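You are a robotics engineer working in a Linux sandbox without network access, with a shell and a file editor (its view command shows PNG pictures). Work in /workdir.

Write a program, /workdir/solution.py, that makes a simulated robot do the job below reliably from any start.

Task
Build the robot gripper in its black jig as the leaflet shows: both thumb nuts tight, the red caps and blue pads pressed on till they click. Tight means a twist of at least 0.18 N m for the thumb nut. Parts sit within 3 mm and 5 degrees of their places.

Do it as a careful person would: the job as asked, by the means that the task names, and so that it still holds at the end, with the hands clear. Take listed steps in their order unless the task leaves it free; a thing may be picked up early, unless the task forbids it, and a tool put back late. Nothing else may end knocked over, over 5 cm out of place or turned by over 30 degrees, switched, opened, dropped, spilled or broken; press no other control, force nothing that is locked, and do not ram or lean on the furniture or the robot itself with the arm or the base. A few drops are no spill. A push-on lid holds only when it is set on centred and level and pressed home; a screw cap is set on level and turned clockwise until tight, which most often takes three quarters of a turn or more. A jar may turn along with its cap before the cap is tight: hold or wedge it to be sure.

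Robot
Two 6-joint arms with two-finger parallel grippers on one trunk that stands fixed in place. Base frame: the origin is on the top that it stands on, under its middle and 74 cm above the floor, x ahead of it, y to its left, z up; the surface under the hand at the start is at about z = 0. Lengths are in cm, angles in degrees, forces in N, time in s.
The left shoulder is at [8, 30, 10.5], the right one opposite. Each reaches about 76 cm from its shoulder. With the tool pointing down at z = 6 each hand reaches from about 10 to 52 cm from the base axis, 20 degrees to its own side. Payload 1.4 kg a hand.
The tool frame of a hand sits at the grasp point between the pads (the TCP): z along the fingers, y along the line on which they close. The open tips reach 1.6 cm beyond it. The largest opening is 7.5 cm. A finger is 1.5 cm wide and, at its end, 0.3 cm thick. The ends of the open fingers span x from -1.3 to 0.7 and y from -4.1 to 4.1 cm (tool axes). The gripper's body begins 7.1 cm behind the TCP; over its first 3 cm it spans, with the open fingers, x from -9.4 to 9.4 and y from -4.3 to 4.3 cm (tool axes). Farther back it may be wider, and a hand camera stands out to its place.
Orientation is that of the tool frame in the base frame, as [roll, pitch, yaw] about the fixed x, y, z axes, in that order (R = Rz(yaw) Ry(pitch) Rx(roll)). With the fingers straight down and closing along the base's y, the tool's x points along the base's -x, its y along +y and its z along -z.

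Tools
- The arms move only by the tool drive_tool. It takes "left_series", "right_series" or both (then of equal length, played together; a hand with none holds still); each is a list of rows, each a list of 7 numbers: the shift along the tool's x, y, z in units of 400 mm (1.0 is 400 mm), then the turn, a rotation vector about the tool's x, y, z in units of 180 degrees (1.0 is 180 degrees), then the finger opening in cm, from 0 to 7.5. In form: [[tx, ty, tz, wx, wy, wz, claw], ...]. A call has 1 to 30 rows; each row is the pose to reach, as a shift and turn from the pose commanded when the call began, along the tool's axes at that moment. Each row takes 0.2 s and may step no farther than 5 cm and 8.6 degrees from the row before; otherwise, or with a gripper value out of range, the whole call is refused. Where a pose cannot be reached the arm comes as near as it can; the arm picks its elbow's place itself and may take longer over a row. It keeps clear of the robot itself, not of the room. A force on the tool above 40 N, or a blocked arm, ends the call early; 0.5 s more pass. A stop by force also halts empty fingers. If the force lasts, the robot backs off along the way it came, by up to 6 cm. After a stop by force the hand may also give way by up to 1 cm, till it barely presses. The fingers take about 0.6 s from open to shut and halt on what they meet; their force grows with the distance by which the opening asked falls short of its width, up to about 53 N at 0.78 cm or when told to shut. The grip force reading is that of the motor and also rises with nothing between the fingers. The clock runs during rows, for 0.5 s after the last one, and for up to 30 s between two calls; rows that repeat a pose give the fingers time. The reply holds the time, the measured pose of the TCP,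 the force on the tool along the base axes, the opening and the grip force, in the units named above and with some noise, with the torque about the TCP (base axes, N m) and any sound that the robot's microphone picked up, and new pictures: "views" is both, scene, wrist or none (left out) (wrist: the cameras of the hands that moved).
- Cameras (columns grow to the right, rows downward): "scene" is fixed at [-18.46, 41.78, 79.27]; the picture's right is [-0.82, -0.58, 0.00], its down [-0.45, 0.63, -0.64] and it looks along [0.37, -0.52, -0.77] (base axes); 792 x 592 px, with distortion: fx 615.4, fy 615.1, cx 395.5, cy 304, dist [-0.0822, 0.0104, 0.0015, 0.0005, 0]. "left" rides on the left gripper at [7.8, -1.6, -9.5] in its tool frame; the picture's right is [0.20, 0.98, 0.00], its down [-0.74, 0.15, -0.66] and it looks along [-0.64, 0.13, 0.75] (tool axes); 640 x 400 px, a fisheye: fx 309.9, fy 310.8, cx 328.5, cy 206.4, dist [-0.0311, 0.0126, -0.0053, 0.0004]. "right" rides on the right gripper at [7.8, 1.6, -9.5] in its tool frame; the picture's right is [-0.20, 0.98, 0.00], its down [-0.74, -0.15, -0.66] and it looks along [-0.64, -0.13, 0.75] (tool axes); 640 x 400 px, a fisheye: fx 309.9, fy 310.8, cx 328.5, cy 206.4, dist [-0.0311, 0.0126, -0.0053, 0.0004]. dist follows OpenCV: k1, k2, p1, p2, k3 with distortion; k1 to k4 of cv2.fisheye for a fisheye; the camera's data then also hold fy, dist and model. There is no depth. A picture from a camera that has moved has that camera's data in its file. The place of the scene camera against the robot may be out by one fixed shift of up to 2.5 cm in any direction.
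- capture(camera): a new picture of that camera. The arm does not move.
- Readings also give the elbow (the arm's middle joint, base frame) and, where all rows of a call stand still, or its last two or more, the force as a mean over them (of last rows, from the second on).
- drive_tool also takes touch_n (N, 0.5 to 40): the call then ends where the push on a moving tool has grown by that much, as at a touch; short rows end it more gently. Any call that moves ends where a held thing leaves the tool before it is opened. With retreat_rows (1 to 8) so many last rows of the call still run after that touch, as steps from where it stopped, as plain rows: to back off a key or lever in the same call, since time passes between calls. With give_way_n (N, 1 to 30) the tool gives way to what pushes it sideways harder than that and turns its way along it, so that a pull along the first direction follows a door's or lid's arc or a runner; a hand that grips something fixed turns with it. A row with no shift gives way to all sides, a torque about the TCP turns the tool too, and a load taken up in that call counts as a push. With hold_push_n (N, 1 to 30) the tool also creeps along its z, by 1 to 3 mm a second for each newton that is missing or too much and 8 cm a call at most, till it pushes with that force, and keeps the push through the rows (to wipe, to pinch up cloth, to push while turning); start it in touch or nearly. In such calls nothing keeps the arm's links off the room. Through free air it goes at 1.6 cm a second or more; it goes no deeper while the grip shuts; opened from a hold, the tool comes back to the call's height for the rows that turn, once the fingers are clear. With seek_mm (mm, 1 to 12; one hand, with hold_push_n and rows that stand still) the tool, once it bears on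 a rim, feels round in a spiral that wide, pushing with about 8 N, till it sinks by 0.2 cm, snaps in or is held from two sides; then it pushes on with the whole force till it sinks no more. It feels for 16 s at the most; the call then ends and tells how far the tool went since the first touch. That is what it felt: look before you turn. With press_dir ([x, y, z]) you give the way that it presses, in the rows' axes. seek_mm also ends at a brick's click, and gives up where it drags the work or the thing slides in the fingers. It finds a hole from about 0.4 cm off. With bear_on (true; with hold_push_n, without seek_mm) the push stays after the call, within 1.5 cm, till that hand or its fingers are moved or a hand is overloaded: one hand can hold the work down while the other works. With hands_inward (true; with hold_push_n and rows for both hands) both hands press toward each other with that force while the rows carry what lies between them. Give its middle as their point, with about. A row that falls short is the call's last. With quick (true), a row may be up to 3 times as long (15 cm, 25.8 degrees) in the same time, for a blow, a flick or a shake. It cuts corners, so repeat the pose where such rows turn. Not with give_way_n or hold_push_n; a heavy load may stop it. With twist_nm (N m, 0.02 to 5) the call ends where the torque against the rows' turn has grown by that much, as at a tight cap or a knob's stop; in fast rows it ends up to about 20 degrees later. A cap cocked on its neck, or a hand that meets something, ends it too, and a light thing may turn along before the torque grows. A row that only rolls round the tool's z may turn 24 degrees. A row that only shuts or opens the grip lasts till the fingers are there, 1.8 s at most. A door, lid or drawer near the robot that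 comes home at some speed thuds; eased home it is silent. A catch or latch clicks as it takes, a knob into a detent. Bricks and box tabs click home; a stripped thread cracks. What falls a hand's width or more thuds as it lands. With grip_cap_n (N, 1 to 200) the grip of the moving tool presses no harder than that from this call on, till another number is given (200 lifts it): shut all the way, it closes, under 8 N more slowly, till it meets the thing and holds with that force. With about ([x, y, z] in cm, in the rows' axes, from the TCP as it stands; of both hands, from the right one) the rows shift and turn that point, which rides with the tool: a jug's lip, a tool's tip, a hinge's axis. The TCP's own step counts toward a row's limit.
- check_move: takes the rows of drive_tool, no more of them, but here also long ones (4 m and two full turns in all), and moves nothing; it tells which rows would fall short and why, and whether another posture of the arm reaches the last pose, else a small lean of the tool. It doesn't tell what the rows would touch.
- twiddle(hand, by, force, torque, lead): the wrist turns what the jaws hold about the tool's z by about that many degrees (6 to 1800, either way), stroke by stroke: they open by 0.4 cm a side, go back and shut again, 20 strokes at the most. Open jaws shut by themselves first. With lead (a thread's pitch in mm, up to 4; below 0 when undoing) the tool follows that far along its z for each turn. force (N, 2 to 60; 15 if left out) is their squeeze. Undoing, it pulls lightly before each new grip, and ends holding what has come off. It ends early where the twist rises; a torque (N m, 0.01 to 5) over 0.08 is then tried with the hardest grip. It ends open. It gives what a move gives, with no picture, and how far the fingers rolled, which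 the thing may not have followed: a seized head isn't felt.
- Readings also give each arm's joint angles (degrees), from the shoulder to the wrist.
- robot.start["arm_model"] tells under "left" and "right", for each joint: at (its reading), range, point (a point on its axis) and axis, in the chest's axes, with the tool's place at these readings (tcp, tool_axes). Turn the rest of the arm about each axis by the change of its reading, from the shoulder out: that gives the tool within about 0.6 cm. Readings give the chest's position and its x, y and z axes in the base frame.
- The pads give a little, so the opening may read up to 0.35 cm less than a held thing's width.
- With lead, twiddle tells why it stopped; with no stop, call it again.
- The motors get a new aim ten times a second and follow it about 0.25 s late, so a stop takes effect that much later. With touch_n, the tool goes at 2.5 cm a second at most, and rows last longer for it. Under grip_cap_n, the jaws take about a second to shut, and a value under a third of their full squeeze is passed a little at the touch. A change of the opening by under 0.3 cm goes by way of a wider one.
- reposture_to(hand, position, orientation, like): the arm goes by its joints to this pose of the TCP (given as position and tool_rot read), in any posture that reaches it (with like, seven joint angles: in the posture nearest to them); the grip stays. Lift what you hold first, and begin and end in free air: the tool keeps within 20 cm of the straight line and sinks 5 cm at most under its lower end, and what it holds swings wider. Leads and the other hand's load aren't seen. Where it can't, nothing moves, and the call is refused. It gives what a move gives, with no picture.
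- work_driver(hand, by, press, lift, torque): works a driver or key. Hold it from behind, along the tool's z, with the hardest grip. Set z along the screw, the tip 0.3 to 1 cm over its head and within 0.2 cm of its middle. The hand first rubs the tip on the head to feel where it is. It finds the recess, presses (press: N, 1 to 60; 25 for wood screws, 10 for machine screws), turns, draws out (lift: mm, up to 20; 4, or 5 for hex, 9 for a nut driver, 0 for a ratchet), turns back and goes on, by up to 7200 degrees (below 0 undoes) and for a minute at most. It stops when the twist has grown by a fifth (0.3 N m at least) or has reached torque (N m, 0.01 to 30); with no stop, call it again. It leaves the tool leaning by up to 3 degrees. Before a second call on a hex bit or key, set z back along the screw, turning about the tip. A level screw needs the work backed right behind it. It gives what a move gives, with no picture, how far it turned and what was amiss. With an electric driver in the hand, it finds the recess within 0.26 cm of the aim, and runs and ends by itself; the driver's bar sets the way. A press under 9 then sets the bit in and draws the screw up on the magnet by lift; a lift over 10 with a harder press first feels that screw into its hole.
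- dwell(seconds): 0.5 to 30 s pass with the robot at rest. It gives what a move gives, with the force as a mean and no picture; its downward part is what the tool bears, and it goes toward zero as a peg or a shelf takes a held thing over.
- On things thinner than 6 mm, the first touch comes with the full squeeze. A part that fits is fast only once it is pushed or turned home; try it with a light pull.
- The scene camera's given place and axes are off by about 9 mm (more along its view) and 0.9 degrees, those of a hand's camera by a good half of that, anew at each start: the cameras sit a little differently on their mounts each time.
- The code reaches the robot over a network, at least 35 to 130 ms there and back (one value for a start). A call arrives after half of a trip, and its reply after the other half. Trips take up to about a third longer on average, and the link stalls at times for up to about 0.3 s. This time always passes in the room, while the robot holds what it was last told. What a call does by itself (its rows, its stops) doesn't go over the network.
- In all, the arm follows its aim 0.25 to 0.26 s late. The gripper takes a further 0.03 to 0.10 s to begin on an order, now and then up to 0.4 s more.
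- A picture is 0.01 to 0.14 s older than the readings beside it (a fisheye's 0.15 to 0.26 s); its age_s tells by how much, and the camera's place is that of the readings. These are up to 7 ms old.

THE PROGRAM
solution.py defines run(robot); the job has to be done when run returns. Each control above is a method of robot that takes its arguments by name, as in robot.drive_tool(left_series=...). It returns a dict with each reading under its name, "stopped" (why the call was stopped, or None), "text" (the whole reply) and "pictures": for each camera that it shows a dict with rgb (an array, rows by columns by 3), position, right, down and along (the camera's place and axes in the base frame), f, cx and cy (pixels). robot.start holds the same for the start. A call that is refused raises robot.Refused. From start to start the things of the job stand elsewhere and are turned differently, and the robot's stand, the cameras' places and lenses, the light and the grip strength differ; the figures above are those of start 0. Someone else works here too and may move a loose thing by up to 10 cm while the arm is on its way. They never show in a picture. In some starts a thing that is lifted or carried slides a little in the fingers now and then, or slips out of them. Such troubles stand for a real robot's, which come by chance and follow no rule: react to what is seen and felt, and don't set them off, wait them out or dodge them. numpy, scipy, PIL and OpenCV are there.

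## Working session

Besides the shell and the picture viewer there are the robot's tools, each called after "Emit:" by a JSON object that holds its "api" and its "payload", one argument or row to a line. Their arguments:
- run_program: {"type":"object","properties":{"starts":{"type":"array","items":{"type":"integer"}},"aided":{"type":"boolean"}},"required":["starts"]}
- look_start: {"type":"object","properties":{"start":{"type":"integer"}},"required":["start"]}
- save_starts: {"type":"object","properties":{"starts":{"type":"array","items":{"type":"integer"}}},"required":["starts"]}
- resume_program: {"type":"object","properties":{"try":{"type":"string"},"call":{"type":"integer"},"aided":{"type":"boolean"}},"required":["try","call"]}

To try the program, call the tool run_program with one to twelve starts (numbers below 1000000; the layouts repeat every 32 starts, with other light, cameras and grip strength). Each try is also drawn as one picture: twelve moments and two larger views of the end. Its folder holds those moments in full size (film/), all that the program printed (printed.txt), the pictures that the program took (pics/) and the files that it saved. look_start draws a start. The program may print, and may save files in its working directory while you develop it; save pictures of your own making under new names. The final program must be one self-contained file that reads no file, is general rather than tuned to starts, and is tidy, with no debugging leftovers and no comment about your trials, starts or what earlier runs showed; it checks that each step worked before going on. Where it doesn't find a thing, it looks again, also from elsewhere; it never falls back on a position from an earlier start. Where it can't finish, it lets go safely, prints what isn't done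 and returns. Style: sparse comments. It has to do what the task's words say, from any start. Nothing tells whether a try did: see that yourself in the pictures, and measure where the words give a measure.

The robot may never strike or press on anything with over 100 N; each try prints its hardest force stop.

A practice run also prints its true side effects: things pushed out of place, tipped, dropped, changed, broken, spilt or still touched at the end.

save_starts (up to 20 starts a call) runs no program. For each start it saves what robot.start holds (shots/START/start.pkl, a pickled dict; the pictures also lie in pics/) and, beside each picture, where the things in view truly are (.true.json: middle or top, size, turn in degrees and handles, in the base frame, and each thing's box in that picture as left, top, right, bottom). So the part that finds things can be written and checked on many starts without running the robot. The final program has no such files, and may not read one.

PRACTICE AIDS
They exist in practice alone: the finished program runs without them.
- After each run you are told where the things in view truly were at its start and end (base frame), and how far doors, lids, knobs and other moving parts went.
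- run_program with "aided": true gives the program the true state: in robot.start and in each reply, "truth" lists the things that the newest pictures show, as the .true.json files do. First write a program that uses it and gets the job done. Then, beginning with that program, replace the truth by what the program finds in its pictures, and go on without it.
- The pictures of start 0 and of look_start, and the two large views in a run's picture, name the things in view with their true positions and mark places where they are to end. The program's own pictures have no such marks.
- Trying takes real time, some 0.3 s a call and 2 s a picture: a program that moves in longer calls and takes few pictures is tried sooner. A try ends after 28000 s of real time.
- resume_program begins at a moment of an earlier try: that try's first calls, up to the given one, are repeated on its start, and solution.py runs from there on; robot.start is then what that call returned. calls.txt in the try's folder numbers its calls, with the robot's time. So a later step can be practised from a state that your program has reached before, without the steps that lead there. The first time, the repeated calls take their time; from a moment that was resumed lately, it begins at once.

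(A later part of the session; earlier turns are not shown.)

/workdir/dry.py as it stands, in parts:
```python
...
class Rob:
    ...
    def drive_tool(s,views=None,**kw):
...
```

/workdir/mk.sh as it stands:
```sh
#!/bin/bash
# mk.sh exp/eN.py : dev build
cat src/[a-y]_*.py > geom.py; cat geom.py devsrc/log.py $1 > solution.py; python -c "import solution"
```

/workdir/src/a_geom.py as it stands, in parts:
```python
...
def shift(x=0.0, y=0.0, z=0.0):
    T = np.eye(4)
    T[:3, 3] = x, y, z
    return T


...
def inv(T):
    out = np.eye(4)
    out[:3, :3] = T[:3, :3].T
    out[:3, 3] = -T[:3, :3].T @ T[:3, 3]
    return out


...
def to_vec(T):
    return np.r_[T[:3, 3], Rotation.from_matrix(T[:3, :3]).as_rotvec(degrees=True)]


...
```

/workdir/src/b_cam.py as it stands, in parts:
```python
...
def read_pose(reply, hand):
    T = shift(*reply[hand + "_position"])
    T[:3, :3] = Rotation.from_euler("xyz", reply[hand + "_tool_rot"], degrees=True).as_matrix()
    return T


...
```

View /workdir/runs/036_start429/film.png

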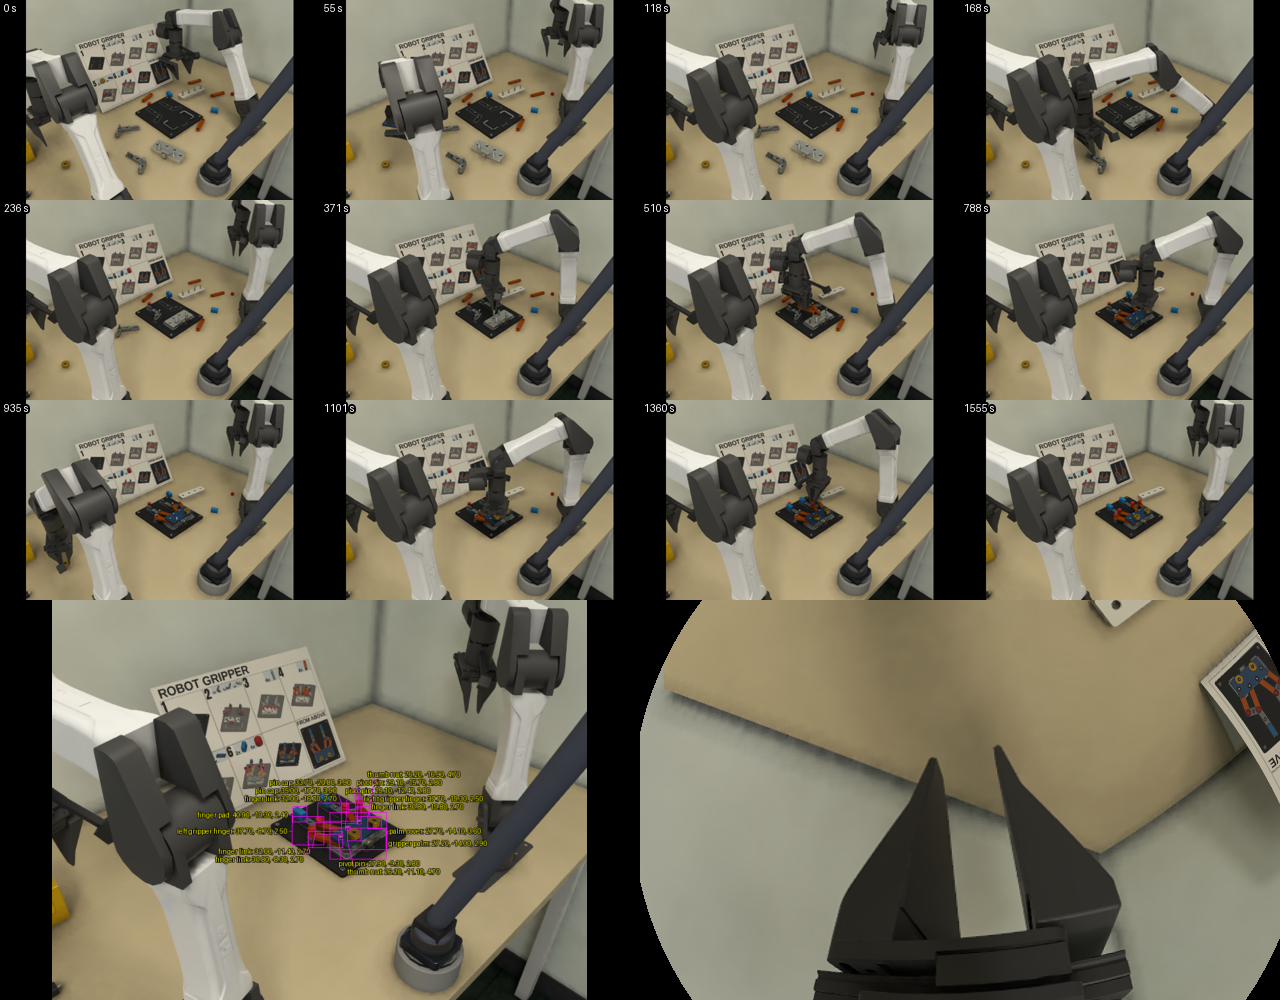

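```bash
cd /workdir && cat t_35.py; ls runs/036_start430/film runs/036_start430/pics | head -60; ls runs/036_start430/pics | tail -24; tail -130 runs/036_start430/calls.txt | awk '{printf "%s:%.1f ", $1, $2-p; p=$2} END{print ""}'
```

```text
import json,glob,sys,cv2,numpy as np
from geom import *
def load(f):
    d=json.load(open(f[:-4]+'.json')); d['rgb']=cv2.imread(f)[...,::-1].copy(); return d
def crops(run,P,W=90,S=150,maxd=45,lo=0,hi=9999):
    out=[]
    for f in sorted(glob.glob('runs/%s/pics/*.png'%run)):
        n=int(f.split('/')[-1].split('_')[0])
        if not lo<=n<=hi: continue
        p=Picture(load(f)); x=apply(inv(p.given),np.array([P],float)); uv=p.lens.project(x)
        if x[0,2]>0 and p.lens.shows(uv,5)[0] and (norm(x)<maxd or 'scene' in f):
            im=cv2.resize(cv2.getRectSubPix(p.rgb[...,::-1].copy(),(W,W),tuple(map(float,uv[0]))),(S,S),interpolation=cv2.INTER_CUBIC)[::-1,::-1].copy()
            cv2.putText(im,f.split('/')[-1][:-4],(2,12),0,.4,(0,255,255),1); out.append(im)
    return out
def sheet(ims,c,fn='v/a.png'):
    while len(ims)%c: ims.append(np.zeros_like(ims[0]))
    cv2.imwrite(fn,np.vstack([np.hstack(ims[i:i+c]) for i in range(0,len(ims),c)]))
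if __name__=='__main__':
    p=Picture(load('runs/034_start416/pics/537_left.png'))
    ray=p.given[:3,:3]@p.lens.rays([639-215/.7,399-180/.7]); P=p.given[:3,3]+ray*(0.8-p.given[2,3])/ray[2]; print(P)
    sheet(crops('034_start416',P,W=110,S=180)[:28],7)
runs/036_start430/film:
00_0s.png
01_49s.png
02_95s.png
03_156s.png
04_218s.png
05_304s.png
06_430s.png
07_595s.png
08_779s.png
09_967s.png
10_1130s.png
11_1318s.png

runs/036_start430/pics:
000_left.json
000_left.png
000_right.json
000_right.png
000_scene.json
000_scene.png
002_right.json
002_right.png
003_right.json
003_right.png
005_right.json
005_right.png
008_right.json
008_right.png
009_right.json
009_right.png
011_right.json
011_right.png
012_right.json
012_right.png
014_right.json
014_right.png
016_right.json
016_right.png
017_right.json
017_right.png
019_right.json
019_right.png
020_right.json
020_right.png
022_right.json
022_right.png
024_right.json
024_right.png
027_left.json
027_left.png
030_left.json
030_left.png
031_left.json
031_left.png
034_left.json
034_left.png
035_left.json
035_left.png
037_left.json
674_right.json
674_right.png
675_right.json
675_right.png
690_right.json
690_right.png
691_right.json
691_right.png
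703_right.json
703_right.png
713_right.json
713_right.png
714_right.json
714_right.png
728_right.json
728_right.png
738_right.json
738_right.png
739_right.json
739_right.png
752_right.json
752_right.png
767_right.json
767_right.png
581:1134.7 582:0.8 583:0.8 584:0.8 585:0.8 586:0.8 587:1.2 588:0.8 589:1.5 590:3.6 591:1.0 592:0.7 593:0.8 594:0.9 595:0.9 596:0.8 597:0.8 598:0.7 599:0.8 600:0.8 601:2.4 602:0.7 603:1.0 604:1.8 605:5.2 606:1.1 607:1.0 608:0.8 609:1.6 610:0.7 611:0.8 612:0.8 613:0.8 614:0.8 615:1.1 616:0.8 617:1.2 618:3.2 619:1.5 620:0.9 621:0.8 622:0.8 623:1.0 624:0.7 625:2.4 626:1.8 627:6.6 628:1.7 629:6.6 630:1.8 631:1.0 632:1.2 633:1.7 634:5.7 635:1.2 636:1.0 637:0.8 638:1.6 639:0.7 640:0.8 641:0.8 642:0.8 643:1.1 644:0.8 645:1.4 646:4.3 647:1.0 648:0.8 649:0.7 650:0.8 651:0.8 652:2.2 653:1.8 654:0.8 655:1.1 656:1.8 657:7.5 658:2.0 659:1.0 660:0.8 661:1.6 662:0.7 663:0.8 664:0.8 665:0.8 666:0.7 667:1.2 668:0.8 669:1.2 670:2.9 671:1.0 672:0.8 673:0.7 674:0.8 675:0.8 676:2.2 677:1.8 678:0.7 679:1.0 680:1.8 681:5.5 682:1.1 683:1.0 684:0.8 685:1.6 686:0.7 687:0.8 688:0.8 689:0.8 690:0.8 691:1.1 692:0.8 693:1.4 694:4.3 695:0.9 696:0.8 697:0.8 698:0.8 699:0.8 700:0.8 701:0.8 702:0.7 703:0.8 704:0.8 705:2.4 706:1.8 707:0.8 708:1.1 709:1.8 710:3.5 
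```

```bash
cd /workdir; grep -h -E "^cap" runs/033_start346/printed.txt | cut -c1-400
```

```text
(no output)
```

```bash
cd /workdir && grep -H -E "^(cap|pad)" runs/0{18,19,2,3}*/dbg.txt 2>/dev/null | wc -l; grep -H -E "^(cap|pad)" runs/0*/dbg.txt | grep -v snap | grep -E "4/0.0" | cut -c1-700 | tail -20; echo ------; grep -H -E "^(cap|pad)" runs/0*/dbg.txt | grep -E " 6/0.5" | cut -c1-700 | tail -20
```

```text
586
runs/025_start263/dbg.txt:pad right p15 r0 s0 w1.5 [ 7. 14.] seen 0.76 0.84 touch -0.05 width 1.41 held 0.83 0.84 [ 0.04 -0.01 -0.26] jig 0.85 creep [-0.11 -0.01  0.17] creep [-0.03 -0.13  0.21] creep [-0.01  0.02  0.19] 4/0.0 [0.03 0.04 1.48]  3/0.5 [0.08 0.11 1.49]  9/0.0 [0.11 0.15 1.45]  4/0.8 [0.11 0.24 1.5 ]  held 0.84 0.84 [ 0.    0.   -0.02] jig 0.85 creep [-0.05  0.03  0.45] 4/0.0 [-0.04  0.04  1.74]  3/0.5 [-0.    0.12  1.73]  9/0.0 [0.02 0.19 1.71]  4/0.8 [0.06 0.3  1.73]  held 0.83 0.84 [0.11 0.12 0.27] jig 0.85 creep [-0.06  0.05  0.3 ] creep [-0.01  0.06  0.29] 4/0.0 [0.01 0.05 1.57]  3/0.5 [0.08 0.08 1.58]  9/0.0 [0.12 0.11 1.55]  4/0.8 [0.21 0.17 1.57]  held 0.83 0.83 [-0.01 
runs/029_start10/dbg.txt:pad left p-15 r0 s0 w1.5 [-2.  7.] seen 0.71 0.79 perched [-2.41  7.44  2.13 -0.87  2.08 -1.74] width 1.43 held 0.40 0.73 [ 0.18 -0.55  2.1 ] jig 0.74 creep [-0.07 -0.    0.18] 4/0.0 [ 0.03 -0.01  1.14]  3/0.5 [-0.02  0.26  1.03]  9/0.0 [0.02 0.16 0.97] 
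runs/029_start10/dbg.txt:pad left p-15 r0 s0 w1.5 [16. 15.] seen 0.64 0.73 touch 0.00 width 1.43 held 0.52 0.77 [ 0.22 -0.46  1.52] NOJIG creep [-0.01 -0.01  0.13] 4/0.0 [ 0.09 -0.09 -0.06]  12/0.0 [ 0.19 -0.13 -0.15] 
------
runs/017_start8/dbg.txt:cap right p30 r0 s0 w1.5 [33. 19.] seen 0.74 0.83 touch 0.11 width 1.38 held 0.77 0.84 [ 0.15  0.07 -6.72] jig 0.81 held 0.84 0.84 [ 0.02 -0.   -0.04] jig 0.82 creep [0.05 0.05 0.11] 4/0.0 [0.09 0.03 0.6 ]  12/0.0 [ 0.06 -0.06 -0.08]  6/0.5 [ 0.02 -0.06 -0.12] heard: snap jig 0.84 check 0.78 0.78 28 [-0.01 -0.03 -0.08]  @679
runs/018_start14/dbg.txt:cap right p22 r0 s0 w1.5 [30.  8.] seen 0.75 0.84 touch 0.03 width 1.37 held 0.84 0.85 [ 0.   -0.01 -0.11] jig 0.85 creep [0.08 0.15 0.17] creep [-0.07 -0.02  0.1 ] 4/0.0 [-0.09 -0.07  0.92]  12/0.0 [-0.09 -0.24  0.08]  6/0.5 [ 0.   -0.24 -0.04] heard: snap jig 0.85 check 0.80 0.80 28 [ 0.11 -0.01 -0.03]  @744
runs/018_start18/dbg.txt:pad right p30 r0 s0 w1.5 [39. 18.] seen 0.75 0.84 touch -0.03 width 1.40 held 0.83 0.85 [ 0.06 -0.05 -0.95] jig 0.85 creep [-0.03  0.03  0.22] 4/0.0 [-0.05  0.11  1.43]  12/0.0 [-0.02  0.26  1.41]  6/0.5 [-0.03  0.6   1.42]  16/0.0 [-0.03  0.79  1.35]  6/0.8 [-0.04  1.11  1.43]  22/0.0 [-0.06  1.41  1.27]  held 0.83 0.84 [-0.   -0.02  0.25] jig 0.85 creep [-0.05  0.01  0.14] 4/0.0 [-0.07  0.23  1.4 ]  12/0.0 [-0.12  0.42  1.27]  6/0.5 [-0.05  0.63  1.31]  16/0.0 [-0.07  0.76  1.26]  6/0.8 [-0.14  0.99  1.31]  22/0.0 [-0.15  1.2   1.17]  held 0.83 0.84 [-0.01  0.01  0.65] jig 0.85 creep [0.05 0.09 0.2 ] creep [0.04 0.03 0.33] 4/0.0 [0.03 0.   0.06] heard: snap jig 0.8
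runs/018_start21/dbg.txt:pad right p8 r0 s0 w1.5 [ 11. -21.] seen 0.75 0.84 touch -0.03 width 1.42 held 0.81 0.84 [-0.06 -0.04 -0.13] jig 0.85 creep [0.03 0.05 0.26] 4/0.0 [-0.07  0.19  1.41]  12/0.0 [-0.07  0.17  1.27]  6/0.5 [-0.09  0.17  1.22]  16/0.0 [-0.13  0.2   1.11]  6/0.8 [-0.11  0.31  1.2 ]  22/0.0 [-0.16  0.29  1.06]  held 0.84 0.84 [ 0.   -0.01 -0.03] jig 0.85 creep [-0.08 -0.04  0.15] creep [ 0.08 -0.03  0.1 ] 4/0.0 [0.11 0.01 0.03] heard: snap jig 0.85 check 0.84 0.84 40 [0.04 0.01 0.03]  @624
runs/025_start271/dbg.txt:cap right p15 r0 s0 w1.5 [31. -1.] seen 0.75 0.84 touch -0.02 width 1.36 held 0.85 0.85 [ 0.04  0.02 -0.01] jig 0.85 creep [ 0.02 -0.01 -0.07] 4/0.0 [ 0.06 -0.01  0.11]  12/0.0 [ 0.09 -0.03 -0.01]  6/0.5 [ 0.1  -0.15 -0.12] heard: snap jig 0.85 check 0.78 0.79 28 [ 0.05  0.   -0.03]  @660
runs/032_start334/dbg.txt:cap right p22 r0 s0 w1.5 [42.  7.] seen 0.70 0.79 touch 0.09 width 1.40 held 0.73 0.84 [-0.08  0.21  6.51] jig 0.84 held 0.83 0.83 [-0.01  0.01  0.03] jig 0.80 creep [-0.04 -0.08  0.26] creep [0.06 0.01 0.2 ] 4/0.0 [0.03 0.03 0.21]  12/0.0 [-0.03  0.04 -0.07]  6/0.5 [ 0.01  0.06 -0.15]  16/0.0 [ 0.01  0.04 -0.17]  6/0.8 [ 0.03  0.1  -0.11]  22/0.0 [ 0.    0.11 -0.29] heard: snap jig 0.81 check 0.77 0.77 28 [ 0.07 -0.01 -0.02]  @788
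```

```bash
cd /workdir && grep -h -E "^(cap|pad)" runs/033_start346/dbg.txt | cut -c1-500; cat devsrc/log.py; cat exp/e10.py; ls exp
```

```text
pad right p0 r0 s0 w2.8 [28. 17.] seen 0.75 0.83 touch 0.02 width 1.43 held 0.81 0.83 [0.02 0.12 0.13] jig 0.85 creep [ 0.02 -0.07 -0.17] creep [-0.01  0.02  0.31] 4/0.0 [ 0.    0.02 -0.01] heard: snap jig 0.85 check 0.84 0.84 40 [ 0.02 -0.04 -0.27]  @627
pad right p0 r0 s0 w4.3 [ 17. -14.] seen 0.73 0.82 touch 0.06 width 2.92
pad right p0 r0 s0 w2.8 [13.  0.] seen 0.75 0.83 touch 0.03 width 1.41 held 0.82 0.82 [0.02 0.08 0.08] jig 0.85 creep [-0.03  0.04 -0.01] 4/0.0 [ 0.01 -0.02 -0.05] heard: snap jig 0.85 check 0.84 0.84 41 [ 0.06 -0.05 -0.35]  @665
cap right p0 r0 s0 w2.8 [22. -1.] seen 0.75 0.84 touch 0.01 width 1.38 held 0.85 0.85 [0.02 0.01 0.01] jig 0.85 creep [-0.03  0.07  0.15] creep [-0.05  0.    0.06] 4/0.0 [-0.05  0.03  0.05]  12/0.0 [-0.07 -0.01 -0.14] heard: snap jig 0.85 check 0.74 0.74 27 [-0.04  0.04  0.01]  @694
cap right p0 r0 s0 w2.8 [36.  8.] seen 0.75 0.83 touch -0.02 width 1.40 held 0.85 0.85 [0.02 0.   0.03] jig 0.85 creep [ 0.01 -0.03  0.09] 4/0.0 [ 0.01 -0.03  0.46]  12/0.0 [-0.06 -0.02 -0.06] heard: snap jig 0.85 check 0.74 0.76 27 [ 0.01 -0.    0.  ]  @718
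cap right p0 r0 s0 w2.8 [35. 18.] seen 0.76 0.84 touch -0.02 width 1.38 held 0.85 0.85 [-0.02  0.01 -0.03] jig 0.85 creep [-0.03  0.06  0.11] 4/0.0 [-0.08  0.03  0.13]  12/0.0 [-0.1   0.02 -0.05] heard: snap jig 0.85 check 0.78 0.78 27 [-0.04 -0.02  0.03]  @746
cap right p0 r0 s0 w2.8 [ 12. -15.] seen 0.76 0.84 touch 0.00 width 1.36 held 0.72 0.72 [-0.04 -0.03  0.01] jig 0.85 creep [-0.09 -0.01 -0.03] creep [-0.14  0.04  0.25] creep [ 0.03 -0.01  0.17] 4/0.0 [-0.02  0.06  0.08]  12/0.0 [-0.01  0.01 -0.12] heard: snap jig 0.85 check 0.76 0.77 27 [-0.05  0.02 -0.01]  @780


# ================================================================ dev harness
import pickle, time, traceback, os
LOG = dict(calls=[], fits=[], views=[], notes=[])
class Tap:
    def __init__(s, robot):
        s.robot, s.start, s.Refused, s.n = robot, robot.start, robot.Refused, 0
    def __getattr__(s, name):
        def call(**kw):
            t = time.time(); r = getattr(s.robot, name)(**kw); s.n += 1
            for cam, p in (r.get("pictures") or {}).items(): p["tag"] = (s.n, cam)
            LOG["calls"].append((s.n, name, kw, {k: v for k, v in r.items() if k != "pictures"}, time.time() - t))
            return r
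        return call
_pi, _ti, _ts, _vi = Picture.__init__, Trace.__init__, Trace.support, View.__init__
def pinit(s, p): _pi(s, p); s.tag = p.get("tag", (0, None))
def tinit(s, picture, shape, *a, **k): _ti(s, picture, shape, *a, **k); s.shape = shape
def tsup(t, pose):
    v = _ts(t, pose); kind = next((n for n, x in SHAPES.items() if x is t.shape), "jaws")
    LOG["fits"].append((t.picture.tag, kind, pose, v, t.weight.sum(), t.pixels(pose).astype(np.float16), t.match(t.moved(pose), 0.8)[1].astype(np.float16)))
    return v
def vinit(s, arm):
    _vi(s, arm); LOG["views"].append((s.picture.tag, s.state, arm.width, s.cal.x.copy(), arm.held and (arm.held.kind, arm.held.pose)))
Picture.__init__, Trace.__init__, Trace.support, View.__init__ = pinit, tinit, tsup, vinit
np.set_printoptions(precision=2, suppress=True, linewidth=200)
def harness(robot, body):
    tap = Tap(robot); t0 = time.time()
    import contextlib
    cv2.setNumThreads(1)
    with open("dbg.txt", "w") as f, contextlib.redirect_stdout(f):
        try: res = body(tap)
        except Exception: traceback.print_exc(file=sys.stdout); res = "CRASH " + traceback.format_exc()[-100:]
        print("\nRESULT", res)
    print(res, end="")
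    import resource; print(" mem", resource.getrusage(0).ru_maxrss // 1024, "calls", tap.n, "cpu %.0f real %.0f" % (time.process_time(), time.time() - t0), "sim", LOG["calls"] and LOG["calls"][-1][3].get("time"))
    pickle.dump(LOG, open("log.pkl", "wb"))

Thing.__getstate__ = lambda t: {k: v for k, v in t.__dict__.items() if k not in ("fit", "shape")}
def _tset(t, d): t.__dict__.update(d); t.shape = SHAPES[t.kind]
Thing.__setstate__ = _tset
Arm.__getstate__ = lambda a: {k: v for k, v in a.__dict__.items() if k not in ("robot", "reply")}
Scout.__getstate__ = lambda a: {k: v for k, v in a.__dict__.items() if k not in ("robot",)}
import sys, io, types
class _P(pickle.Pickler):
    def persistent_id(s, o): return o.__name__ if isinstance(o, type) and globals().get(o.__name__) is o and o.__module__ == __name__ else None
class _U(pickle.Unpickler):
    def persistent_load(s, n): return globals()[n]
def checkpoint(s, name=""):
    n = s.robot.n + getattr(s, "n0", 0); s.n_at = n; print(" @%d" % n, end="")
    _P(open("ck_%d.pkl" % n, "wb")).dump(s); sys.stdout.flush()
    LOG["notes"].append((n, "ck", name)); LOG["x"], LOG["cov"], LOG["leaflet"] = s.cal.x, s.cal.cov, s.bench.leaflet.pose
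def restore(robot, cls):
    if robot.start["time"] == 0: return None
    s = _U(open(open("/workdir/resume.txt").read().strip(), "rb")).load(); s.__class__ = cls
    s.robot, s.n0 = robot, s.n_at
    for a in s.arms: a.robot = robot; a.note(robot.start)
    return s
def _one_thread():
    import ctypes
        lib = ctypes.CDLL(line)
        for f in ("scipy_openblas_set_num_threads64_", "scipy_openblas_set_num_threads", "openblas_set_num_threads"):
            if hasattr(lib, f): getattr(lib, f)(1)
_one_thread()
WANTED=["palm","left finger","right finger","rack","cover"]+["link"]*4+["nut","pad"]*2+["cap"]*4
def body(robot):
    s=restore(robot,Builder)
    if s is None:
        s=Builder(robot);s.steps=leaflet_steps();s.get_ready(WANTED);checkpoint(s)
    try: s.build(s.steps)
    except Trouble as t: return "GAVE UP %s %s"%(s.steps[0],t)
    finally: s.stand_back()
    return "DONE"
def run(robot): harness(robot,body)
e1.py
e10.py
e11.py
e12.py
e13.py
e14.py
e15.py
e16.py
e17.py
e18.py
e2.py
e3.py
e4.py
e5.py
e6.py
e7.py
e8.py
e9.py
mini.py
```

```bash
cd /workdir && cat > exp/e19.py <<'EOF'
def show(robot, r, name):
    p = r["right_position"]
    print(name, "pos", p, "F", r["right_contact_force"], "T", r["right_torque"], "w", r["right_grip_width"], [l for l in r["text"].splitlines() if l.startswith("heard")], r["stopped"])
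    for t in r.get("truth") or []:
        if "cap" in str(t.get("name", "")): print("   ", {k: v for k, v in t.items() if k not in ("box",)})
def run(robot):
    r = robot.start
    print(r["text"][:900]); show(robot, r, "start")
    print(str(r.get("truth"))[:600])
    T = read_pose(r, "right")
    for force in (22, 26, 30, 30):
        T = read_pose(r, "right")
        r = robot.drive_tool(right_series=[[0.0] * 7] * 10, hold_push_n=force, press_dir=[*map(float, -T[2, :3])], views="wrist")
        show(robot, r, force)
EOF
./mk.sh exp/e19.py
```

```text
(no output)
```

Emit:
{"api": "resume_program", "payload": {
  "try": "036_start430",
  "call": 630,
  "aided": true
}}

```text
start 430: the program ran to its end; ended at 1217 s after 4 calls; force stops 0; side effects: grip cap is still touched; picture: runs/037_start430/film.png
truly, at the start (base frame, cm): gripper palm middle [18.7, 20.7, 2.1], turned -179.0 degrees; left gripper finger middle [50.2, 36.9, 1.7], turned 173.0 degrees; right gripper finger middle [35.5, 22.8, 1.7], turned -174.0 degrees; pivot pin middle [37.4, -6.4, 2.1], turned -73.0 degrees; finger link middle [14.3, -1.0, 0.5], turned -151.0 degrees; pivot pin middle [38.4, -9.9, 2.1], turned -73.0 degrees; finger link middle [23.8, -5.0, 0.5], turned -95.0 degrees; pivot pin middle [39.5, -13.3, 2.1], turned -73.0 degrees; finger link middle [28.0, -36.6, 0.5], turned 167.0 degrees; pivot pin middle [40.5, -16.8, 2.1], turned -73.0 degrees; finger link middle [47.8, -34.6, 0.5], turned -131.0 degrees; palm cover middle [30.0, 47.2, 0.4], turned 10.0 degrees; thumb nut middle [21.3, 34.9, 0.8], turned -72.0 degrees; finger pad middle [47.0, -19.1, 1.0], turned -27.0 degrees; pin cap middle [35.0, -38.4, 0.7], turned -69.0 degrees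; pin cap middle [29.2, -28.6, 0.7], turned 146.0 degrees
truly, at the end (base frame, cm): gripper palm middle [27.2, 6.0, 2.9], turned -91.0 degrees; left gripper finger middle [37.6, 11.3, 2.5], turned -90.0 degrees; right gripper finger middle [37.7, 0.8, 2.5], turned -90.0 degrees; pivot pin middle [29.1, 4.4, 2.8], turned -76.0 degrees; finger link middle [32.0, 3.4, 2.7], turned -110.0 degrees; pivot pin middle [27.9, 10.7, 2.8], turned -41.0 degrees; finger link middle [30.8, 11.8, 2.7], turned -70.0 degrees; pivot pin middle [27.9, 1.3, 2.8], turned -45.0 degrees; finger link middle [30.8, 0.3, 2.7], turned -110.0 degrees; pivot pin middle [29.1, 7.6, 2.8], turned -46.0 degrees; finger link middle [32.0, 8.7, 2.7], turned -70.0 degrees; palm cover middle [27.6, 6.1, 3.6], turned -91.0 degrees; thumb nut middle [26.2, 3.1, 4.7], turned -106.0 degrees; finger pad middle [40.9, 9.7, 2.4], turned -91.0 degrees; pin cap middle [35.0, 2.4, 3.9], turned -169.0 degrees; thumb nut middle [26.2, 8.9, 4.7], turned -16.0 degrees
 allow a turn about the tool's z of: [110.0, -120.0]
chest position: [-0.01, 0.03, 10.5]
chest axes: [[1.0, 0.0, 0.0002], [0.0, 1.0, 0.0], [-0.0002, 0.0, 1.0]]
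start pos [34.7, 1.27, 4.68] F [-4.2, -4.4, 18.6] T [-0.05, 0.05, -0.02] w 1.39 [] None
    {'name': 'pin cap', 'centre': [35.0, -38.4, 0.7], 'size': [1.5, 1.5, 1.4], 'yaw': -69.0, 'tilt': 0, 'foot_top_z': [0.0, 1.4]}
    {'name': 'pin cap', 'centre': [34.9, 2.4, 3.9], 'size': [1.5, 1.5, 1.4], 'yaw': -169.0, 'tilt': 8, 'foot_top_z': [3.1, 4.7]}
[{'name': 'gripper palm', 'centre': [27.2, 6.0, 2.9], 'size': [11.6, 5.8, 4.1], 'yaw': -91.0, 'tilt': 0, 'foot_top_z': [0.8, 4.9]}, {'name': 'left gripper finger', 'centre': [37.6, 11.3, 2.5], 'size': [4.9, 9.7, 3.3], 'yaw': -90.0, 'tilt': 0, 'foot_top_z': [0.8, 4.1]}, {'name': 'right gripper finger', 'centre': [37.7, 0.8, 2.5], 'size': [4.9, 9.7, 3.3], 'yaw': -90.0, 'tilt': 0, 'foot_top_z': [0.8, 4.1]}, {'name': 'pivot pin', 'centre': [29.1, 4.4, 2.8], 'size': [0.8, 0.8, 3.3], 'yaw': -76.0, 'tilt': 0, 'foot_top_z': [1.1, 4.4]}, {'name': 'finger link', 'centre': [32.0, 3.4, 2.7], 'size': [1.6,
22 pos [34.75, 1.32, 4.56] F [-4.7, -5.3, 22.4] T [-0.07, -0.04, -0.04] w 1.39 ['heard: snap'] None
    {'name': 'pin cap', 'centre': [35.0, -38.4, 0.7], 'size': [1.5, 1.5, 1.4], 'yaw': -69.0, 'tilt': 0, 'foot_top_z': [0.0, 1.4]}
    {'name': 'pin cap', 'centre': [35.0, 2.4, 3.9], 'size': [1.5, 1.5, 1.4], 'yaw': -169.0, 'tilt': 4, 'foot_top_z': [3.1, 4.6]}
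26 pos [34.73, 1.33, 4.43] F [-6.8, -8.6, 25.9] T [-0.03, -0.03, -0.05] w 1.39 [] None
    {'name': 'pin cap', 'centre': [35.0, -38.4, 0.7], 'size': [1.5, 1.5, 1.4], 'yaw': -69.0, 'tilt': 0, 'foot_top_z': [0.0, 1.4]}
    {'name': 'pin cap', 'centre': [35.0, 2.4, 3.9], 'size': [1.5, 1.5, 1.4], 'yaw': -169.0, 'tilt': 4, 'foot_top_z': [3.1, 4.6]}
30 pos [34.7, 1.29, 4.02] F [-8.9, -10.2, 30.2] T [0.01, -0.04, -0.04] w 1.39 [] None
    {'name': 'pin cap', 'centre': [35.0, -38.4, 0.7], 'size': [1.5, 1.5, 1.4], 'yaw': -69.0, 'tilt': 0, 'foot_top_z': [0.0, 1.4]}
    {'name': 'pin cap', 'centre': [35.0, 2.4, 3.9], 'size': [1.5, 1.5, 1.4], 'yaw': -169.0, 'tilt': 1, 'foot_top_z': [3.2, 4.6]}
30 pos [34.7, 1.32, 4.0] F [-9.9, -9.6, 30.6] T [0.02, -0.1, -0.08] w 1.39 [] None
    {'name': 'pin cap', 'centre': [35.0, -38.4, 0.7], 'size': [1.5, 1.5, 1.4], 'yaw': -69.0, 'tilt': 0, 'foot_top_z': [0.0, 1.4]}
    {'name': 'pin cap', 'centre': [35.0, 2.4, 3.9], 'size': [1.5, 1.5, 1.4], 'yaw': -169.0, 'tilt': 1, 'foot_top_z': [3.2, 4.6]}
```

```bash
cd /workdir && cat > exp/e19.py <<'EOF'
def show(r, name):
    print(name, "pos", r["right_position"], "rot", r["right_tool_rot"], "F", r["right_contact_force"], "w", r["right_grip_width"], [l for l in r["text"].splitlines() if l.startswith("heard")], r["stopped"])
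    for t in r.get("truth") or []:
        if t["name"] in ("pin cap", "right gripper finger") and t["centre"][2] > 1: print("     ", t["name"], t["centre"], t["tilt"], t["foot_top_z"])
def run(robot):
    st = dict(r=robot.start, o=0.0)
    show(st["r"], "start")
    def go(name, dz=0.0, o=None, rows=3, to=None, **how):
        T = read_pose(st["r"], "right"); st["o"] = st["o"] if o is None else o
        end = shift(z=dz) @ T if to is None else to
        v = to_vec(inv(T) @ end) / (40, 40, 40, 180, 180, 180)
        if "hold_push_n" in how: how["press_dir"] = [*map(float, -T[2, :3])]
        st["r"] = robot.drive_tool(right_series=[[*map(float, v * (k + 1) / rows), st["o"]] for k in range(rows)], views="wrist", **how)
        show(st["r"], name); return read_pose(st["r"], "right")
    T = go("relax", 0.09 * 21)
    go("open", o=2.37)
    go("shut", o=0.0)
    go("lift", 2.4)
    go("down", -2.0)
    go("12N", rows=8, hold_push_n=12)
EOF
./mk.sh exp/e19.py; python - <<'EOF'
import glob
for f in sorted(glob.glob('runs/03[46]_*/calls.txt')):
    t=[float(l.split()[1]) for l in open(f)]
    d=[b-a for a,b in zip(t,t[1:])]
    hits=[i+2 for i in range(len(d)-160,len(d)-3) if i>0 and 6.4<d[i]<6.8 and 6.4<d[i+2]<6.8]
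    print(f.split('/')[1],hits)
EOF
grep -A3 -E "16\. 15\.\] seen 0.64" runs/029_start10/dbg.txt | cut -c1-500
```

```text
034_start416 [464]
034_start417 [530]
034_start418 []
034_start419 []
034_start420 []
034_start421 []
034_start422 []
034_start423 []
034_start424 []
034_start425 []
034_start426 []
034_start427 []
036_start428 []
036_start429 []
036_start430 [627]
036_start431 []
036_start432 []
036_start433 []
036_start434 []
036_start435 []
036_start436 []
036_start437 [572]
036_start438 []
036_start439 []
pad left p-15 r0 s0 w1.5 [16. 15.] seen 0.64 0.73 touch 0.00 width 1.43 held 0.52 0.77 [ 0.22 -0.46  1.52] NOJIG creep [-0.01 -0.01  0.13] 4/0.0 [ 0.09 -0.09 -0.06]  12/0.0 [ 0.19 -0.13 -0.15] 
   [stop out of reach] 6/0.5 [ 0.17 -0.05 -0.06]  held 0.80 0.80 [ 0.01 -0.02 -0.11] NOJIG creep [0.01 0.02 0.17] 4/0.0 [ 0.15 -0.09 -0.08]  12/0.0 [ 0.19 -0.12 -0.12] 
   [stop out of reach] 6/0.5 [ 0.12 -0.01 -0.02]  held 0.78 0.80 [ 0.01  0.   -0.16] NOJIG creep [0.03 0.02 0.15] 4/0.0 [ 0.1  -0.04 -0.05]  12/0.0 [ 0.19 -0.12 -0.14] 
   [stop out of reach] 6/0.5 [ 0.15 -0.02 -0.05]  held 0.79 0.79 [-0.   -0.01 -0.13] NOJIG creep [ 0.09 -0.06  0.07] creep [-0.04 -0.05  0.05] 4/0.0 [ 0.08 -0.08 -0.03]  12/0.0 [ 0.18 -0.11 -0.13] 
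```

Emit:
{"api": "resume_program", "payload": {
  "try": "036_start430",
  "call": 630,
  "aided": true
}}

```text
start 430: the program ran to its end; ended at 1215 s after 6 calls; force stops 0; side effects: grip link is still touched; grip cap is still touched; picture: runs/038_start430/film.png
truly, at the start (base frame, cm): gripper palm middle [18.7, 20.7, 2.1], turned -179.0 degrees; left gripper finger middle [50.2, 36.9, 1.7], turned 173.0 degrees; right gripper finger middle [35.5, 22.8, 1.7], turned -174.0 degrees; pivot pin middle [37.4, -6.4, 2.1], turned -73.0 degrees; finger link middle [14.3, -1.0, 0.5], turned -151.0 degrees; pivot pin middle [38.4, -9.9, 2.1], turned -73.0 degrees; finger link middle [23.8, -5.0, 0.5], turned -95.0 degrees; pivot pin middle [39.5, -13.3, 2.1], turned -73.0 degrees; finger link middle [28.0, -36.6, 0.5], turned 167.0 degrees; pivot pin middle [40.5, -16.8, 2.1], turned -73.0 degrees; finger link middle [47.8, -34.6, 0.5], turned -131.0 degrees; palm cover middle [30.0, 47.2, 0.4], turned 10.0 degrees; thumb nut middle [21.3, 34.9, 0.8], turned -72.0 degrees; finger pad middle [47.0, -19.1, 1.0], turned -27.0 degrees; pin cap middle [35.0, -38.4, 0.7], turned -69.0 degrees; pin cap middle [29.2, -28.6, 0.7], turned 146.0 degrees
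truly, at the end (base frame, cm): gripper palm middle [27.2, 6.0, 2.9], turned -91.0 degrees; left gripper finger middle [37.6, 11.3, 2.5], turned -90.0 degrees; right gripper finger middle [37.7, 0.8, 2.5], turned -90.0 degrees; pivot pin middle [29.1, 4.4, 2.8], turned -77.0 degrees; finger link middle [32.0, 3.4, 2.7], turned -110.0 degrees; pivot pin middle [27.9, 10.7, 2.8], turned -41.0 degrees; finger link middle [30.8, 11.8, 2.7], turned -70.0 degrees; pivot pin middle [27.9, 1.3, 2.8], turned -45.0 degrees; finger link middle [30.8, 0.3, 2.7], turned -110.0 degrees; pivot pin middle [29.1, 7.6, 2.8], turned -46.0 degrees; finger link middle [32.0, 8.7, 2.7], turned -70.0 degrees; palm cover middle [27.6, 6.1, 3.6], turned -91.0 degrees; thumb nut middle [26.2, 3.1, 4.7], turned -106.0 degrees; finger pad middle [40.9, 9.7, 2.4], turned -91.0 degrees; pin cap middle [34.9, 2.4, 4.0], turned -166.0 degrees; thumb nut middle [26.2, 8.9, 4.7], turned -16.0 degrees
start pos [34.7, 1.27, 4.68] rot [178.4, 23.5, -136.9] F [-4.2, -4.4, 18.6] w 1.39 [] None
      right gripper finger [37.7, 0.8, 2.5] 0 [0.8, 4.1]
      pin cap [34.9, 2.4, 3.9] 8 [3.1, 4.7]
relax pos [34.76, 1.2, 4.75] rot [178.4, 23.5, -136.9] F [-4.0, -3.9, 7.6] w 1.39 [] None
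      right gripper finger [37.7, 0.8, 2.5] 0 [0.8, 4.1]
      pin cap [34.9, 2.3, 3.9] 8 [3.1, 4.8]
open pos [34.78, 1.42, 4.47] rot [178.0, 23.5, -137.1] F [-2.9, -3.1, 5.6] w 2.38 [] None
      right gripper finger [37.7, 0.8, 2.5] 0 [0.8, 4.1]
      pin cap [35.0, 2.3, 4.0] 0 [3.3, 4.7]
shut pos [34.92, 1.4, 4.47] rot [177.8, 23.3, -137.0] F [-1.2, -0.6, 8.1] w 1.39 [] None
      right gripper finger [37.7, 0.8, 2.5] 0 [0.8, 4.1]
      pin cap [34.9, 2.4, 4.0] 1 [3.3, 4.7]
lift pos [34.69, 1.22, 5.37] rot [177.9, 21.9, -136.9] F [-3.2, -4.1, -0.9] w 1.39 [] None
      right gripper finger [37.6, 0.7, 2.5] 0 [0.8, 4.1]
      pin cap [34.7, 2.1, 4.8] 2 [4.1, 5.5]
down pos [34.83, 1.45, 4.51] rot [177.8, 22.5, -136.9] F [0.9, 0.6, 8.9] w 1.39 [] None
      right gripper finger [37.6, 0.8, 2.5] 0 [0.8, 4.1]
      pin cap [34.9, 2.3, 4.0] 1 [3.3, 4.7]
12N pos [34.85, 1.49, 4.46] rot [177.8, 23.2, -137.0] F [-1.5, -0.2, 10.8] w 1.39 [] None
      right gripper finger [37.7, 0.8, 2.5] 0 [0.8, 4.1]
      pin cap [34.9, 2.4, 4.0] 1 [3.3, 4.7]
```

```bash
cd /workdir && for p in 036_start437:555:612 034_start417:515:570; do IFS=: read r a b <<< "$p"; echo $r; awk -v a=$a -v b=$b '{if($1>=a&&$1<=b) printf "%s:%.1f ", $1, $2-p; p=$2} END{print " total " $1}' runs/$r/calls.txt; done
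python - <<'EOF'
from sub import sub
help(sub)
EOF
cat sub.py; grep -h -o "heard: [a-z ,]*" runs/0*/dbg.txt | sort | uniq -c | sort -rn | head
```

```text
036_start437
555:0.8 556:0.8 557:1.2 558:0.7 559:1.4 560:5.0 561:0.9 562:0.8 563:0.8 564:0.7 565:0.8 566:0.9 567:0.7 568:0.8 569:0.8 570:0.7 571:2.6 572:6.6 573:2.3 574:6.6 575:0.8 576:1.0 577:1.1 578:1.2 579:0.7 580:0.8 581:0.8 582:0.7 583:2.6 584:1.8 585:0.8 586:1.1 587:1.8 588:6.4 589:1.5 590:0.8 591:1.0 592:0.7 593:1.6 594:0.8 595:0.7 596:0.8 597:1.2 598:0.7 599:1.4 600:3.6 601:0.9 602:0.8 603:0.8 604:0.7 605:0.8 606:2.2 607:1.7 608:0.8 609:1.0 610:1.8 611:5.6 612:2.2  total 699
034_start417
515:1.0 516:1.6 517:0.9 518:0.8 519:0.8 520:1.2 521:0.8 522:1.5 523:3.8 524:1.0 525:0.7 526:0.8 527:0.9 528:0.8 529:2.6 530:6.6 531:2.6 532:6.6 533:0.8 534:1.0 535:1.3 536:1.0 537:0.8 538:0.8 539:0.8 540:0.8 541:2.6 542:6.6 543:0.8 544:1.2 545:1.8 546:3.4 547:1.2 548:1.2 549:0.9 550:1.6 551:0.7 552:0.8 553:0.8 554:0.9 555:0.9 556:1.2 557:1.0 558:1.4 559:3.3 560:0.9 561:0.8 562:0.9 563:0.8 564:0.8 565:0.8 566:0.8 567:0.9 568:0.8 569:0.8 570:2.6  total 689
Help on function sub in module sub:

sub(fn, a, b, cnt=1)

def sub(fn,a,b,cnt=1):
    fn='/workdir/src/'+fn if '/' not in fn else fn
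    s=open(fn).read(); assert a in s,(fn,a); assert cnt==0 or s.count(a)==1,(fn,a,s.count(a)); open(fn,'w').write(s.replace(a,b))
def between(fn,a,b,new):
    fn='/workdir/src/'+fn if '/' not in fn else fn
    s=open(fn).read(); i=s.index(a); j=s.index(b,i) if b else len(s); open(fn,'w').write(s[:i]+new+s[j:])
    451 heard: snap jig 
      6 heard: snap 
      4 heard: snap
      3 heard: thud
```

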